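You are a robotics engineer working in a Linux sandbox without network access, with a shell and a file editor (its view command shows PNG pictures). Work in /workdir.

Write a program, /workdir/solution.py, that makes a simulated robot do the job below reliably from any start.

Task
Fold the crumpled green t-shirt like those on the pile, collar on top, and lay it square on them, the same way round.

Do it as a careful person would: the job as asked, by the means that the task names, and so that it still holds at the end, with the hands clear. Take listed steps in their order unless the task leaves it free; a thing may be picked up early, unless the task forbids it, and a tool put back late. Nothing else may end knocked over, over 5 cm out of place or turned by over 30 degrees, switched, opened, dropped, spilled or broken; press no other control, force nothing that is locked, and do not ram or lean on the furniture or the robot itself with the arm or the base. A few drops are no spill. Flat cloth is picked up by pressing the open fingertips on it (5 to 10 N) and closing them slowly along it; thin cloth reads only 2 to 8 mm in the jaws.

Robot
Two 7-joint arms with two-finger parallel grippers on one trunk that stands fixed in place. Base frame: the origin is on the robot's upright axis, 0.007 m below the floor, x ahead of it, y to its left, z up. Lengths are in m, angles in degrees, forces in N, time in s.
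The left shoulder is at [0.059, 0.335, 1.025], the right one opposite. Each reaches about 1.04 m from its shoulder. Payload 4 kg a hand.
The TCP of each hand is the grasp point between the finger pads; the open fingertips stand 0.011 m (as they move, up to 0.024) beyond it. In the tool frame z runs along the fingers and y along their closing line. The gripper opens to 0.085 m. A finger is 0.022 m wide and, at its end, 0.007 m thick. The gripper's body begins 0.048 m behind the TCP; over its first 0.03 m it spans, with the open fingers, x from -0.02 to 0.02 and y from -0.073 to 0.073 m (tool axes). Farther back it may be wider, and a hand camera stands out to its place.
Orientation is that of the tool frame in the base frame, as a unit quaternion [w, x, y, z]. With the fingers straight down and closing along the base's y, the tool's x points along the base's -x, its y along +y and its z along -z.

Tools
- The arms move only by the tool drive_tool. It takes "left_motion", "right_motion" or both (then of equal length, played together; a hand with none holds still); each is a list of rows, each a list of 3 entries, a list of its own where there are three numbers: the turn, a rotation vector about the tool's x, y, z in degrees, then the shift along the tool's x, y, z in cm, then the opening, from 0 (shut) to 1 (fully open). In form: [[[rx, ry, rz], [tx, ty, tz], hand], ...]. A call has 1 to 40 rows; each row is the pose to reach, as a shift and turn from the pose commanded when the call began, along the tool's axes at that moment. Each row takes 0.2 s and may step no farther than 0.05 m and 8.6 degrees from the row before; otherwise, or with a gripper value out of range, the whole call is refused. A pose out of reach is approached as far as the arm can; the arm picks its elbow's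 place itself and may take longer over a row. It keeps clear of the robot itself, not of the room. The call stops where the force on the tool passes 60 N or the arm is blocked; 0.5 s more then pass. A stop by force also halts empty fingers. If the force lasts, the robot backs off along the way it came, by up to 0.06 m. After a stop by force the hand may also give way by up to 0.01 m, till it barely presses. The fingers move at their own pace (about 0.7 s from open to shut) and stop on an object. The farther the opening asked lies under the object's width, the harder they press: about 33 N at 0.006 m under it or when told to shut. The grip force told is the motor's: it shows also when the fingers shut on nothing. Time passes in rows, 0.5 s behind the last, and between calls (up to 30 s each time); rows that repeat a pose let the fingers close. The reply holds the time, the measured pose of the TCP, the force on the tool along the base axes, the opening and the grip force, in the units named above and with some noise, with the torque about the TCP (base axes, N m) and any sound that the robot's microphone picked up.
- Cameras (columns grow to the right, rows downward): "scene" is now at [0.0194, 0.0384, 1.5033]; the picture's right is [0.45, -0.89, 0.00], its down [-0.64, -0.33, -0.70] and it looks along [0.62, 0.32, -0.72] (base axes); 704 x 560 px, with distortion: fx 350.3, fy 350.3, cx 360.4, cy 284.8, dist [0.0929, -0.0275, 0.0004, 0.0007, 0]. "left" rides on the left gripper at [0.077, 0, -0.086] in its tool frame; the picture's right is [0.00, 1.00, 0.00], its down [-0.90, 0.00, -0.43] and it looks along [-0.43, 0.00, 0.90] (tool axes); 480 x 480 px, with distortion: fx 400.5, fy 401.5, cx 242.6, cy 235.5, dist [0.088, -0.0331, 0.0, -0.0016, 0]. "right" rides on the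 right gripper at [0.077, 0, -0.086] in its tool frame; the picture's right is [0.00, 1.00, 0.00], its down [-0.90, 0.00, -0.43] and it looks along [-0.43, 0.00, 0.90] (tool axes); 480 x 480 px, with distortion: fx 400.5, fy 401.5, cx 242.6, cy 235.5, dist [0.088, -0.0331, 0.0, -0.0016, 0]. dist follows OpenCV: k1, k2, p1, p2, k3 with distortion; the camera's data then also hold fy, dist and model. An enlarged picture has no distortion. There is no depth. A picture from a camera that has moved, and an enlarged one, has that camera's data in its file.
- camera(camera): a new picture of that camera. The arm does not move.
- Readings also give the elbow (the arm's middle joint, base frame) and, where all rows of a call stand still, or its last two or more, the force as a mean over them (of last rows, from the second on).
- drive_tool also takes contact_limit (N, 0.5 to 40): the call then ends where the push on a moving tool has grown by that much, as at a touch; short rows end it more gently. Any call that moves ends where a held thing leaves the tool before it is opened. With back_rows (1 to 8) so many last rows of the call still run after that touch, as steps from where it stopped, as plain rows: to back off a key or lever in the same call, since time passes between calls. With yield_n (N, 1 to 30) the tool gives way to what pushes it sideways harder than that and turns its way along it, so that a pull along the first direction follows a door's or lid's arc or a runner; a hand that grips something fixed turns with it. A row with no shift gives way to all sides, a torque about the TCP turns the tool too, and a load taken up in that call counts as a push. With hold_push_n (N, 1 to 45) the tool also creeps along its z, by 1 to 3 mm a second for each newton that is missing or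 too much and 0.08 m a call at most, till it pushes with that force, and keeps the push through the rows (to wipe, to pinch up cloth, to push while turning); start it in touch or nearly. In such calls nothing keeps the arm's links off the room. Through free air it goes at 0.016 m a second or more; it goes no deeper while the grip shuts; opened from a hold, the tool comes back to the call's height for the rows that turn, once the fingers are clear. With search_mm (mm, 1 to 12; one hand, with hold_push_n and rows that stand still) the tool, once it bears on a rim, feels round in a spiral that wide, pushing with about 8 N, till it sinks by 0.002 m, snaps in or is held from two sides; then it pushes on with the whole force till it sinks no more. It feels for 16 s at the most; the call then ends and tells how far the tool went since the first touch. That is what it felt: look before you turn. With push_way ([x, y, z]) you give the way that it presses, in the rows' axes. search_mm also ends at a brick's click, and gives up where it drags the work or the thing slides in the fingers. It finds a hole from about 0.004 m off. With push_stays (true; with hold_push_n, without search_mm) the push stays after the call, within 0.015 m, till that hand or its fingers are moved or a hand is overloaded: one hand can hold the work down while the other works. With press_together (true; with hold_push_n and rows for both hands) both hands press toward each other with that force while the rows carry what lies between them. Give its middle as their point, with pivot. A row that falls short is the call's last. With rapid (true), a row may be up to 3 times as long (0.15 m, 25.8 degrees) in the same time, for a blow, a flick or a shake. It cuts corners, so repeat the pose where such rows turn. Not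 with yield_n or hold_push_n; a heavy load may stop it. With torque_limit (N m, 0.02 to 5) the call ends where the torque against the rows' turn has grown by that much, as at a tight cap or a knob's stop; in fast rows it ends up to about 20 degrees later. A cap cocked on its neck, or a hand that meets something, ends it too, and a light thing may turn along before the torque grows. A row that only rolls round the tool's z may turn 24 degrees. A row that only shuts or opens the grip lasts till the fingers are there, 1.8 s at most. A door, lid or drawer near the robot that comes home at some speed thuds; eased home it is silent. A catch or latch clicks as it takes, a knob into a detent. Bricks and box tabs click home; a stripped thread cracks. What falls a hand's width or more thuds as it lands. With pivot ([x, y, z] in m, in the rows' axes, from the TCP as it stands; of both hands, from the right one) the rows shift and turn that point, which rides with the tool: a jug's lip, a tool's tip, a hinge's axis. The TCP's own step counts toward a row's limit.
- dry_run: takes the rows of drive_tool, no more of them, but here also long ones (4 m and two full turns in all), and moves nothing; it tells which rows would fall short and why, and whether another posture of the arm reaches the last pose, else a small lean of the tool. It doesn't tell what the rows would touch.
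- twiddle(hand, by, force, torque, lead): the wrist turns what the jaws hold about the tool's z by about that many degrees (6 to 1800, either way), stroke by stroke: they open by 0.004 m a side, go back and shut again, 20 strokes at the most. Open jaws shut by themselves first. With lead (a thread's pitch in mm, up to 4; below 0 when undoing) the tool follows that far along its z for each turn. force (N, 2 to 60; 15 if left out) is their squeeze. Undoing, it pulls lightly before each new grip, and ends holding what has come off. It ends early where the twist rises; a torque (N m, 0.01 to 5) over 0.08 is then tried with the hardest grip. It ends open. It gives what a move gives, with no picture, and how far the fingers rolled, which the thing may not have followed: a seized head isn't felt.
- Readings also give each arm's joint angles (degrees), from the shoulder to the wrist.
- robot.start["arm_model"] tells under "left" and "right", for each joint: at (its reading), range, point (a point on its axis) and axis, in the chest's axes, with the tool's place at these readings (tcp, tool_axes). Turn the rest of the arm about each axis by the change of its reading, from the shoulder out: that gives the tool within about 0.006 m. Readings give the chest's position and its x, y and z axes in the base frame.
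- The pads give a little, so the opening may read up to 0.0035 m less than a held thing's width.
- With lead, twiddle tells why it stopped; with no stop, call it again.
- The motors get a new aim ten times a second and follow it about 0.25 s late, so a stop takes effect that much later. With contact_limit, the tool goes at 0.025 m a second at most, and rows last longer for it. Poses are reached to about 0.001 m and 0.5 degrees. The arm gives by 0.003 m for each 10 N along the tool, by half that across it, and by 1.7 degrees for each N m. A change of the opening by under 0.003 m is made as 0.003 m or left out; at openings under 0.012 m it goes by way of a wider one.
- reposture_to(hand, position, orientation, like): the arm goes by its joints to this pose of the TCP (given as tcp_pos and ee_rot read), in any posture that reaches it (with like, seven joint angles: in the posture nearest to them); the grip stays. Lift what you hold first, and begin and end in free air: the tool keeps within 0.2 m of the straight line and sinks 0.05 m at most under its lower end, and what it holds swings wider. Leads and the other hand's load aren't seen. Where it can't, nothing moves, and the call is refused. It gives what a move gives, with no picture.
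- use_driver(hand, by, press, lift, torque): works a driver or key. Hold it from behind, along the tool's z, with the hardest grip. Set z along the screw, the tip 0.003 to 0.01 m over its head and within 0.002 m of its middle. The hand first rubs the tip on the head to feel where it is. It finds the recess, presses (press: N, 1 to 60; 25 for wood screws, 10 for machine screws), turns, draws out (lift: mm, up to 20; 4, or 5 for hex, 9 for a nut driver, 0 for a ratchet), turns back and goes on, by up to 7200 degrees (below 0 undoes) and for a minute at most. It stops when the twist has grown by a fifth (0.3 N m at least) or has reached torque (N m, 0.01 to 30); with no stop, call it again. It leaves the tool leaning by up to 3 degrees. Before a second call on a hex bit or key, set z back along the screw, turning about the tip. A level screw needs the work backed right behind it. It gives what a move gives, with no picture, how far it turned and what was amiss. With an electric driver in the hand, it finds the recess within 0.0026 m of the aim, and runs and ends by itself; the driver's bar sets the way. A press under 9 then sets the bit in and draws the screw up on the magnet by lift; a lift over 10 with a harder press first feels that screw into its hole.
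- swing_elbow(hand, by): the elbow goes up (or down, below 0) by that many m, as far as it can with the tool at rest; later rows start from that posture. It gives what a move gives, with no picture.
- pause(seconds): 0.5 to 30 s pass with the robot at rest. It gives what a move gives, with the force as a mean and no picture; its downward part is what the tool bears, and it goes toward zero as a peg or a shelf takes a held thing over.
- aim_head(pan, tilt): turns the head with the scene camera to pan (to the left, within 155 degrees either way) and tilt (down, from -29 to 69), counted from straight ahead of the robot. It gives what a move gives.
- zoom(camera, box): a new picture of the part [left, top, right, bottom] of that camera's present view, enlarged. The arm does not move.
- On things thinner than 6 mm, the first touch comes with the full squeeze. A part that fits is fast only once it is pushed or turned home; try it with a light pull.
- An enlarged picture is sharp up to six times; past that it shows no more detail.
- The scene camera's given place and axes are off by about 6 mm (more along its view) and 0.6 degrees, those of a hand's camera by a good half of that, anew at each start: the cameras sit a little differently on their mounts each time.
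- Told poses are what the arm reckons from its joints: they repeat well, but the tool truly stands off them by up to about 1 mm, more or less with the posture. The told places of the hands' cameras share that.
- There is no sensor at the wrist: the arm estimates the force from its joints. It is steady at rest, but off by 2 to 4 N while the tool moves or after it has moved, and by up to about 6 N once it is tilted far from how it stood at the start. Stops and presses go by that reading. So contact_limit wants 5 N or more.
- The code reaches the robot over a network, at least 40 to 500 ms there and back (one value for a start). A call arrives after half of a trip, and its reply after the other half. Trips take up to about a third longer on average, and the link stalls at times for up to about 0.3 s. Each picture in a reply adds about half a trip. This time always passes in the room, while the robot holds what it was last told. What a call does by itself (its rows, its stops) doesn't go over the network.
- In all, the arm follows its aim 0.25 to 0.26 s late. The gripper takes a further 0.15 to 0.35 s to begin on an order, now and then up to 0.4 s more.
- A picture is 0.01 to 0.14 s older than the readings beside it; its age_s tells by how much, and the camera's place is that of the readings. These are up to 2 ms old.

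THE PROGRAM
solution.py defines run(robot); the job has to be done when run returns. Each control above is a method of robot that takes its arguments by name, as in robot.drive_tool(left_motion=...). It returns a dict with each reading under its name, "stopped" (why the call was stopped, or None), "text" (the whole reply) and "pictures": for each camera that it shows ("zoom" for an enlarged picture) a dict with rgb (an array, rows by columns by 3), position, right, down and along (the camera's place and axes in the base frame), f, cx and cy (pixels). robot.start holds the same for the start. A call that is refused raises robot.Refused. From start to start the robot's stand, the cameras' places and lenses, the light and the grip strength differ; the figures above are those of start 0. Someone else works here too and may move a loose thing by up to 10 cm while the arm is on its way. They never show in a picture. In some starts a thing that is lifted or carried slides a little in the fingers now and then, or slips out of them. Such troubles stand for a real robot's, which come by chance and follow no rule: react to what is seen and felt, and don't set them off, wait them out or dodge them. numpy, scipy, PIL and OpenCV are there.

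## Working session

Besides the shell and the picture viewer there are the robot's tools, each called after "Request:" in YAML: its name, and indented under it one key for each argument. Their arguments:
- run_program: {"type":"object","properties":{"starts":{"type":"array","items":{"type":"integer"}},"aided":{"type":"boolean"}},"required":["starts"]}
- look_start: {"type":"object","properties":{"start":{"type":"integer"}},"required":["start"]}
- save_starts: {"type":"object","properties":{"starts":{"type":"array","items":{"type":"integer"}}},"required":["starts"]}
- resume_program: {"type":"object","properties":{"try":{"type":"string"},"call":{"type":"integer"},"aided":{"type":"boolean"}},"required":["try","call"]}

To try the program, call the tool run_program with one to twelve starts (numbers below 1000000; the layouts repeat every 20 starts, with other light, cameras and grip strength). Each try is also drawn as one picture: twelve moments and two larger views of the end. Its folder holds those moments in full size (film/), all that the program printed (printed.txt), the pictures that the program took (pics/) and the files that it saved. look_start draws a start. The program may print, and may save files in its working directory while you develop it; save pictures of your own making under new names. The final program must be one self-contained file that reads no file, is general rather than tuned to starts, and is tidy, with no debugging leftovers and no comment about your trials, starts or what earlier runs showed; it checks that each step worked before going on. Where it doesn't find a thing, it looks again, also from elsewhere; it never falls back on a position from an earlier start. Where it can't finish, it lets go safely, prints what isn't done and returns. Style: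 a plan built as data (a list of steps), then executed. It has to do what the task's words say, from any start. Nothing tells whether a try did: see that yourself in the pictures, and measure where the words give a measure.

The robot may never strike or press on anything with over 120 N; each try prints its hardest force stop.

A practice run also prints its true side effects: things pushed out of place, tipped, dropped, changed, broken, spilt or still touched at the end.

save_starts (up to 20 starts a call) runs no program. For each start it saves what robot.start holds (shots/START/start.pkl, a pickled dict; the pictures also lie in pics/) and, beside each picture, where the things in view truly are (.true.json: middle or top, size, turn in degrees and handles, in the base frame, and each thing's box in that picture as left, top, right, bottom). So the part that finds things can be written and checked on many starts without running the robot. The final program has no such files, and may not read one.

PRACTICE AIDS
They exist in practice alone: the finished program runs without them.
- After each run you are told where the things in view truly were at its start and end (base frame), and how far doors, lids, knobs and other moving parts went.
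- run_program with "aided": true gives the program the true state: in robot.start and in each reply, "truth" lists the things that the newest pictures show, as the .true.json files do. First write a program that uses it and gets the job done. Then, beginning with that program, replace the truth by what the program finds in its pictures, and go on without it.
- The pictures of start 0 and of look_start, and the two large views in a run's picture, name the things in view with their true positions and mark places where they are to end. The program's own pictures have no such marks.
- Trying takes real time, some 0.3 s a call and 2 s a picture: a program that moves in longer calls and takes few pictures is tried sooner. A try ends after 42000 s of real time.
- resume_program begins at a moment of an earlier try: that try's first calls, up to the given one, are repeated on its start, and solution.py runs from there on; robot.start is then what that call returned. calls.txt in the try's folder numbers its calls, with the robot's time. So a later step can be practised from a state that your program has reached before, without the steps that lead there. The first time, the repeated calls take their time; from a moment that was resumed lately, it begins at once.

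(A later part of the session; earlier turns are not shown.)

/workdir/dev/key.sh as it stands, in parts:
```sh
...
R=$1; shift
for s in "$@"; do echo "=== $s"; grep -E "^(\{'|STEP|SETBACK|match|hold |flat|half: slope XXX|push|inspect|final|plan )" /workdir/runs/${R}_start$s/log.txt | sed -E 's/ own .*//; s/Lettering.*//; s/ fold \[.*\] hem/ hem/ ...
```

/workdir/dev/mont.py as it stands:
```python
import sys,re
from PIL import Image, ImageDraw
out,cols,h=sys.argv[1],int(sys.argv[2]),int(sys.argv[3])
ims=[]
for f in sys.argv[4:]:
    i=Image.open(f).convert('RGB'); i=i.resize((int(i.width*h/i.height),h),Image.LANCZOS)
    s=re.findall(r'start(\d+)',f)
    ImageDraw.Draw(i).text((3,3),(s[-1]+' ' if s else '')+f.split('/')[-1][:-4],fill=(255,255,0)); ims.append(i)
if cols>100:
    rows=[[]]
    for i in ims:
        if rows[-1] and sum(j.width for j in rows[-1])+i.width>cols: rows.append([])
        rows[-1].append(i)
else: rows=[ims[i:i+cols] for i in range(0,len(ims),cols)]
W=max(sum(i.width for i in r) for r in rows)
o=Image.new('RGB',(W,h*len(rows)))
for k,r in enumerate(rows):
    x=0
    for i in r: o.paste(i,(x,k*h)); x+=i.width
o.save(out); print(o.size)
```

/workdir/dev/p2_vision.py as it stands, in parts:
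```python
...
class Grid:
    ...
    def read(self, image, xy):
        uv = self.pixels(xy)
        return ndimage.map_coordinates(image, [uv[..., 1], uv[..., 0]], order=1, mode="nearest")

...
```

View /tmp/a.jpg

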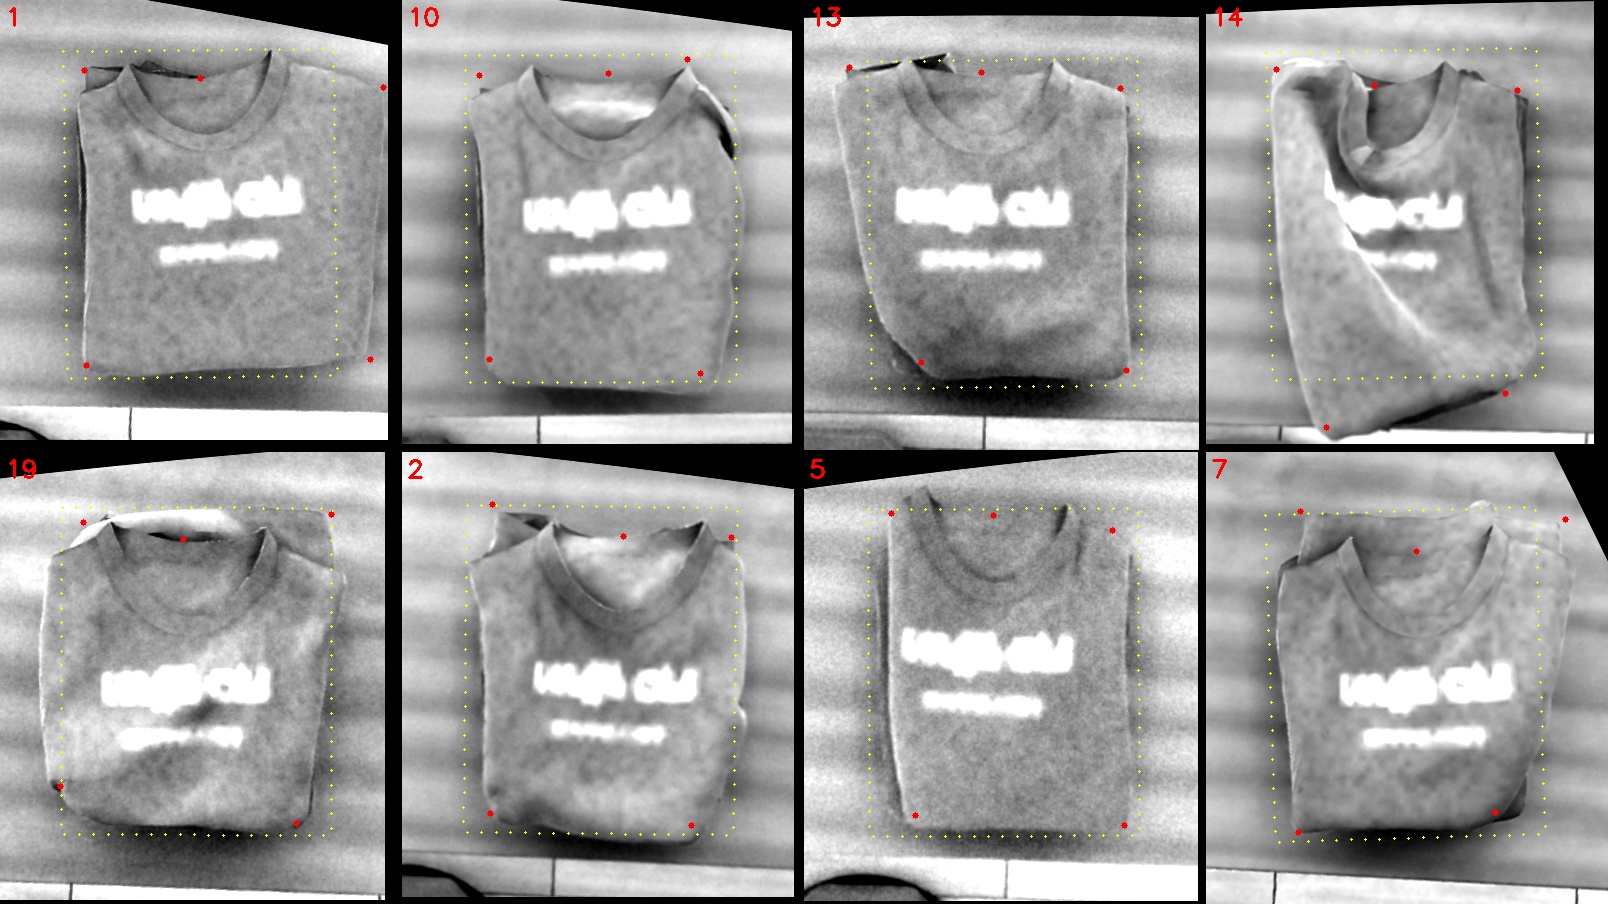

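View /tmp/b.jpg

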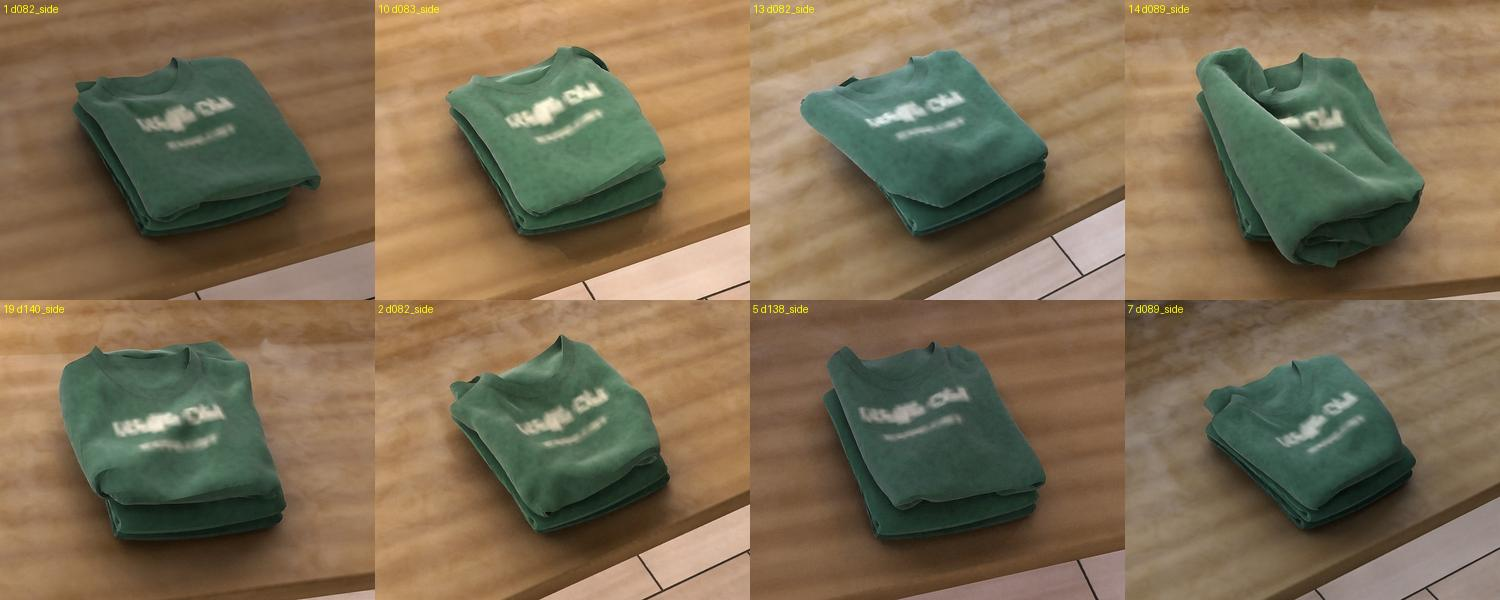

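```bash
cd /workdir/runs; for s in 1 2 5 10 13 14 19 7; do echo "== $s"; grep -E "^half" 013_start$s/log.txt | tail -1 | sed -E 's/ fold \[.*\] hem/ hem/; s/([0-9]\.[0-9]{3})[0-9]+/\1/g' | cut -c1-260; grep -E "^last fold" 013_start$s/log.txt | tail -1 | cut -c1-200; awk '/STEP fold the sides/{f=1;n=0} f&&/hold_push/{getline a; getline b; print a; print b; f=0}' 013_start$s/log.txt | sed -E 's/ j .*//' | tail -2; done; cd ../dev; python mont.py /tmp/b.jpg 4 380 ../runs/013_start{1,2,10,13,14,7}/d*_crease.jpg ../runs/013_start{5,19}/d*_crease.jpg
```

```text
== 1
half: slope 2.0 top -0.001 hem {1: -0.008, -1: -0.029} width -0.204 0.203 laid [ 0.004 -0.012] -2.762 own [[-0.008, 0.155], [-0.042, -0.144], [-0.073, -0.179], [-0.134, 0.182], [-0.014, 0.006]]
last fold cost 120 grip 87 swing 17 tilt 25 side 1 ('right', 'left') askew [24, 0] leans [14.  6. 27.  0.] [  1.  -0.  31. -55.] [ -4. -18.  11. -43.]
      l [0.642 0.039 0.746] hd -19 ln 27 w 0.0061 F [0.4, 0.8, 8.6] g 7.0
      r [ 0.785 -0.007  0.746] hd 5 ln 15 w 0.0072 F [-1.1, 1.5, 6.1] g 7.0
== 2
half: slope 2.6 top 0.008 hem {1: 0.002, -1: -0.020} width -0.209 0.204 laid [-0.002 -0.002] 0.682 own [[-0.002, 0.148], [-0.03, -0.147], [-0.111, -0.18], [-0.096, 0.2], [-0.006, -0.008]]
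last fold cost 110 grip 86 swing 16 tilt 25 side 1 ('right', 'left') askew [24, 0] leans [11.  5. 27.  0.] [  0.  -0.  24. -44.] [ -8. -11.   4. -32.]
      l [0.63  0.041 0.737] hd -15 ln 27 w 0.0048 F [0.0, -0.2, 7.1] g 10.0
      r [0.77  0.005 0.737] hd 9 ln 13 w 0.0052 F [-1.1, 0.2, 5.2] g 34.7
== 5
half: slope -0.4 top 0.004 hem {1: -0.021, -1: -0.021} width -0.198 0.208 laid [ 0.017 -0.003] -0.652 own [[-0.024, 0.156], [-0.04, -0.133], [-0.112, -0.177], [-0.12, 0.179], [-0.01, 0.006]]
last fold cost 111 grip 46 swing 34 tilt 25 side -1 ('right', 'left') askew [0, 0] leans [ 6.  0. 27.  0.] [  0.   0.  16. -28.] [  0.  25.  27. -14.]
      l [0.59 0.07 0.74] hd -33 ln 27 w 0.0036 F [0.2, 0.4, 7.0] g 37.8
      r [ 0.724 -0.015  0.738] hd -32 ln 6 w 0.0059 F [-0.8, -2.4, 6.2] g 29.9
== 10
half: slope 0.2 top 0.002 hem {1: -0.021, -1: -0.023} width -0.198 0.212 laid [ 0.018 -0.005] 0.661 own [[-0.02, 0.165], [-0.038, -0.134], [-0.117, -0.173], [-0.129, 0.203], [-0.009, 0.001]]
last fold cost 113 grip 84 swing 12 tilt 25 side 1 ('right', 'left') askew [24, 0] leans [14.  6. 27.  0.] [  0.  -0.  29. -49.] [ -8. -11.   6. -34.]
      l [0.633 0.046 0.755] hd -15 ln 28 w 0.0032 F [-0.9, 0.0, 8.7] g 6.7
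      r [0.784 0.007 0.754] hd 9 ln 15 w 0.0049 F [1.2, 0.7, 6.6] g 32.5
== 13
half: slope 3.5 top 0.001 hem {1: -0.010, -1: -0.016} width -0.212 0.210 laid [ 0.01 -0.  ] 0.671 own [[-0.012, 0.159], [-0.032, -0.138], [-0.125, -0.213], [-0.137, 0.192], [-0.012, 0.008]]
last fold cost 107 grip 34 swing 36 tilt 25 side -1 ('right', 'left') askew [0, 0] leans [ 0.  0. 27.  0.] [  0.   0.  14. -23.] [  0.  25.  29. -22.]
      l [0.586 0.026 0.751] hd -31 ln 27 w 0.0040 F [1.5, -0.4, 7.6] g 10.6
      r [ 0.719 -0.054  0.747] hd -31 ln 0 w 0.0072 F [0.5, -1.0, 6.5] g 17.5
== 14
half: slope 4.2 top 0.012 hem {1: -0.009, -1: -0.017} width -0.202 0.242 laid [ 0.008 -0.001] 0.520 own [[-0.007, 0.162], [-0.02, -0.157], [-0.129, -0.184], [-0.104, 0.237], [-0.0, -0.001]]
last fold cost 102 grip 43 swing 17 tilt 25 side -1 ('right', 'left') askew [0, 0] leans [ 3.  0. 27.  0.] [  2.   1.  16. -25.] [ -0.  25.  31. -21.]
      l [ 0.586 -0.04   0.757] hd -16 ln 28 w 0.0035 F [-1.1, 1.8, 8.0] g 33.9
      r [ 0.732 -0.078  0.754] hd -15 ln 3 w 0.0035 F [-0.2, 1.1, 6.6] g 8.4
== 19
half: slope 5.9 top 0.023 hem {1: 0.006, -1: 0.003} width -0.192 0.209 laid [-0.014 -0.007] -3.094 own [[-0.018, 0.129], [-0.005, -0.146], [-0.082, -0.165], [-0.138, 0.17], [-0.011, 0.007]]
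last fold cost 157 grip 79 swing 25 tilt 25 side -1 ('left', 'right') askew [-12, 0] leans [ 9. -2. 33.  0.] [ 19. -14.  24.  28.] [ 38. -25.   8.  39.]
      l [0.729 0.112 0.753] hd -31 ln 9 w 0.0060 F [-0.2, 0.8, 6.4] g 20.2
      r [0.601 0.156 0.756] hd -18 ln 33 w 0.0040 F [-3.9, -0.7, 5.4] g 40.3
== 7
half: slope -3.6 top 0.019 hem {1: 0.017, -1: 0.012} width -0.206 0.227 laid [-0.011  0.006] 1.221 own [[0.017, 0.136], [0.005, -0.152], [-0.127, -0.185], [-0.111, 0.227], [-0.016, -0.009]]
last fold cost 107 grip 41 swing 2 tilt 25 side 1 ('left', 'right') askew [0, 0] leans [ 0.  0. 33.  0.] [ 23. -48.  25.  -5.] [-14. -28.  18. -26.]
      l [0.567 0.452 0.737] hd 41 ln 0 w 0.0068 F [0.2, -0.9, 6.6] g 17.0
      r [0.465 0.364 0.741] hd 41 ln 34 w 0.0060 F [0.1, -1.9, 6.3] g 9.4
(1628, 760)
```

View /tmp/b.jpg

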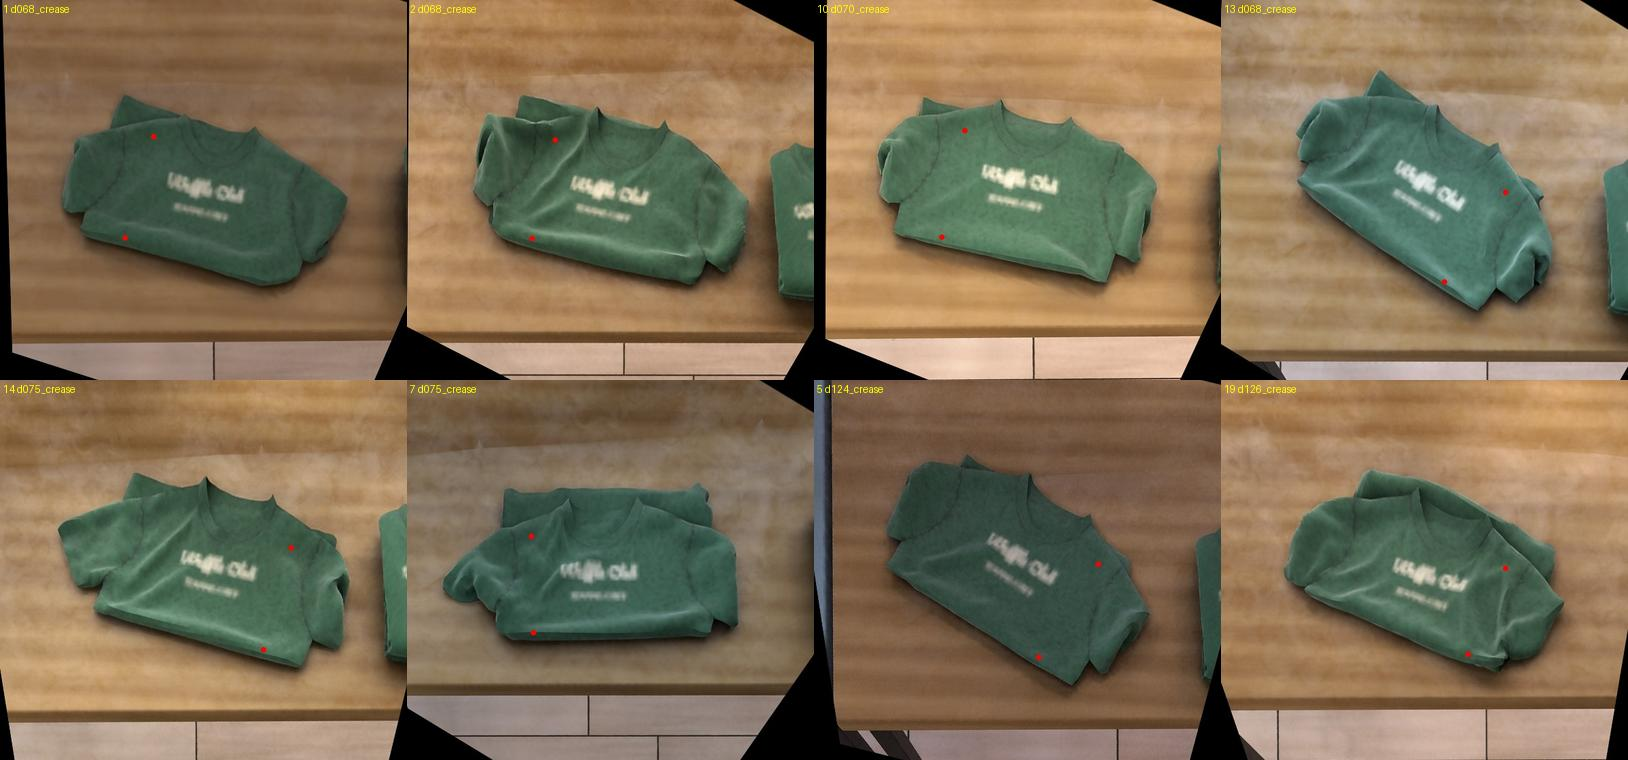

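```bash
cd /workdir/runs; cat > /workdir/dev/pw.py <<'E'
import re,sys,glob
R=sys.argv[1]
for f in sorted(glob.glob(f'/workdir/runs/{R}_start*/log.txt')):
    L=open(f).read().split('\n'); step='';out=[]
    for i,l in enumerate(L):
        if l.startswith('STEP'): step=l.split()[2]
        if 'hold_push_n' in l and 'push_way' not in l and step in('its','the') and any(x.startswith('STEP fold') for x in [y for y in L[:i] if y.startswith('STEP')][-1:]):
            w={'l':[],'r':[]}
            for m in L[i:i+22]:
                k=re.match(r'\s+([lr]) \[.* w ([\d.-]+) F .* g ([\d.-]+)',m)
                if k and len(w[k[1]])<3: w[k[1]].append('%.1f/%.0f'%(1000*float(k[2]),float(k[3])))
            out.append(('waist' if step=='its' else 'CREASE')+' L '+' '.join(w['l'])+' R '+' '.join(w['r']))
    print(f.split('start')[1].split('/')[0],' | '.join(out))
E
python /workdir/dev/pw.py 013
```

```text
0 waist L 3.6/8 3.2/8 3.6/8 R 3.6/8 3.2/7 4.0/9
1 waist L 4.3/6 4.0/5 4.0/5 R 3.6/20 3.6/19 3.6/20 | CREASE L 6.1/7 4.7/19 4.3/20 R 7.2/7 6.8/7 6.8/6
10 waist L 3.8/10 3.8/9 3.8/10 R 3.8/33 3.2/33 3.2/33 | CREASE L 3.2/7 2.4/5 2.4/5 R 4.9/32 4.6/32 4.6/33
12 
13 waist L 3.6/32 3.2/31 3.2/32 R 3.6/32 3.6/32 3.6/32 | CREASE L 4.0/11 3.2/8 3.2/8 R 7.2/18 6.5/15 5.9/14
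14 waist L 3.5/34 3.5/34 3.5/34 R 4.5/11 3.8/10 4.5/10 | CREASE L 3.5/34 3.2/34 3.2/34 R 3.5/8 3.5/8 3.5/7
15 waist L 2.8/7 2.3/5 2.8/6 R 2.1/6 1.6/4 0.7/0
19 waist L 3.2/39 3.2/40 3.2/40 R 4.0/11 3.6/10 3.6/11 | CREASE L 6.0/20 5.2/40 5.2/39 R 4.0/40 3.6/40 3.6/40
2 waist L 2.9/9 2.3/9 2.9/10 R 3.6/12 3.6/12 3.6/12 | CREASE L 4.8/10 4.0/7 4.0/8 R 5.2/35 5.2/35 5.2/35
3 waist L 3.5/10 3.3/9 3.5/11 R 3.5/6 3.3/5 3.5/7
5 waist L 2.8/8 2.8/7 2.8/8 R 2.8/10 2.5/9 2.5/9 | waist L 3.9/12 3.9/11 3.9/12 R 4.5/12 4.5/12 3.9/11 | CREASE L 3.6/38 3.1/38 3.1/38 R 5.9/30 5.3/27 5.3/27
7 waist L 3.2/20 2.8/20 2.8/20 R 3.2/20 2.8/20 2.8/20 | CREASE L 6.8/17 6.0/15 6.0/16 R 6.0/9 4.8/20 4.4/20
```

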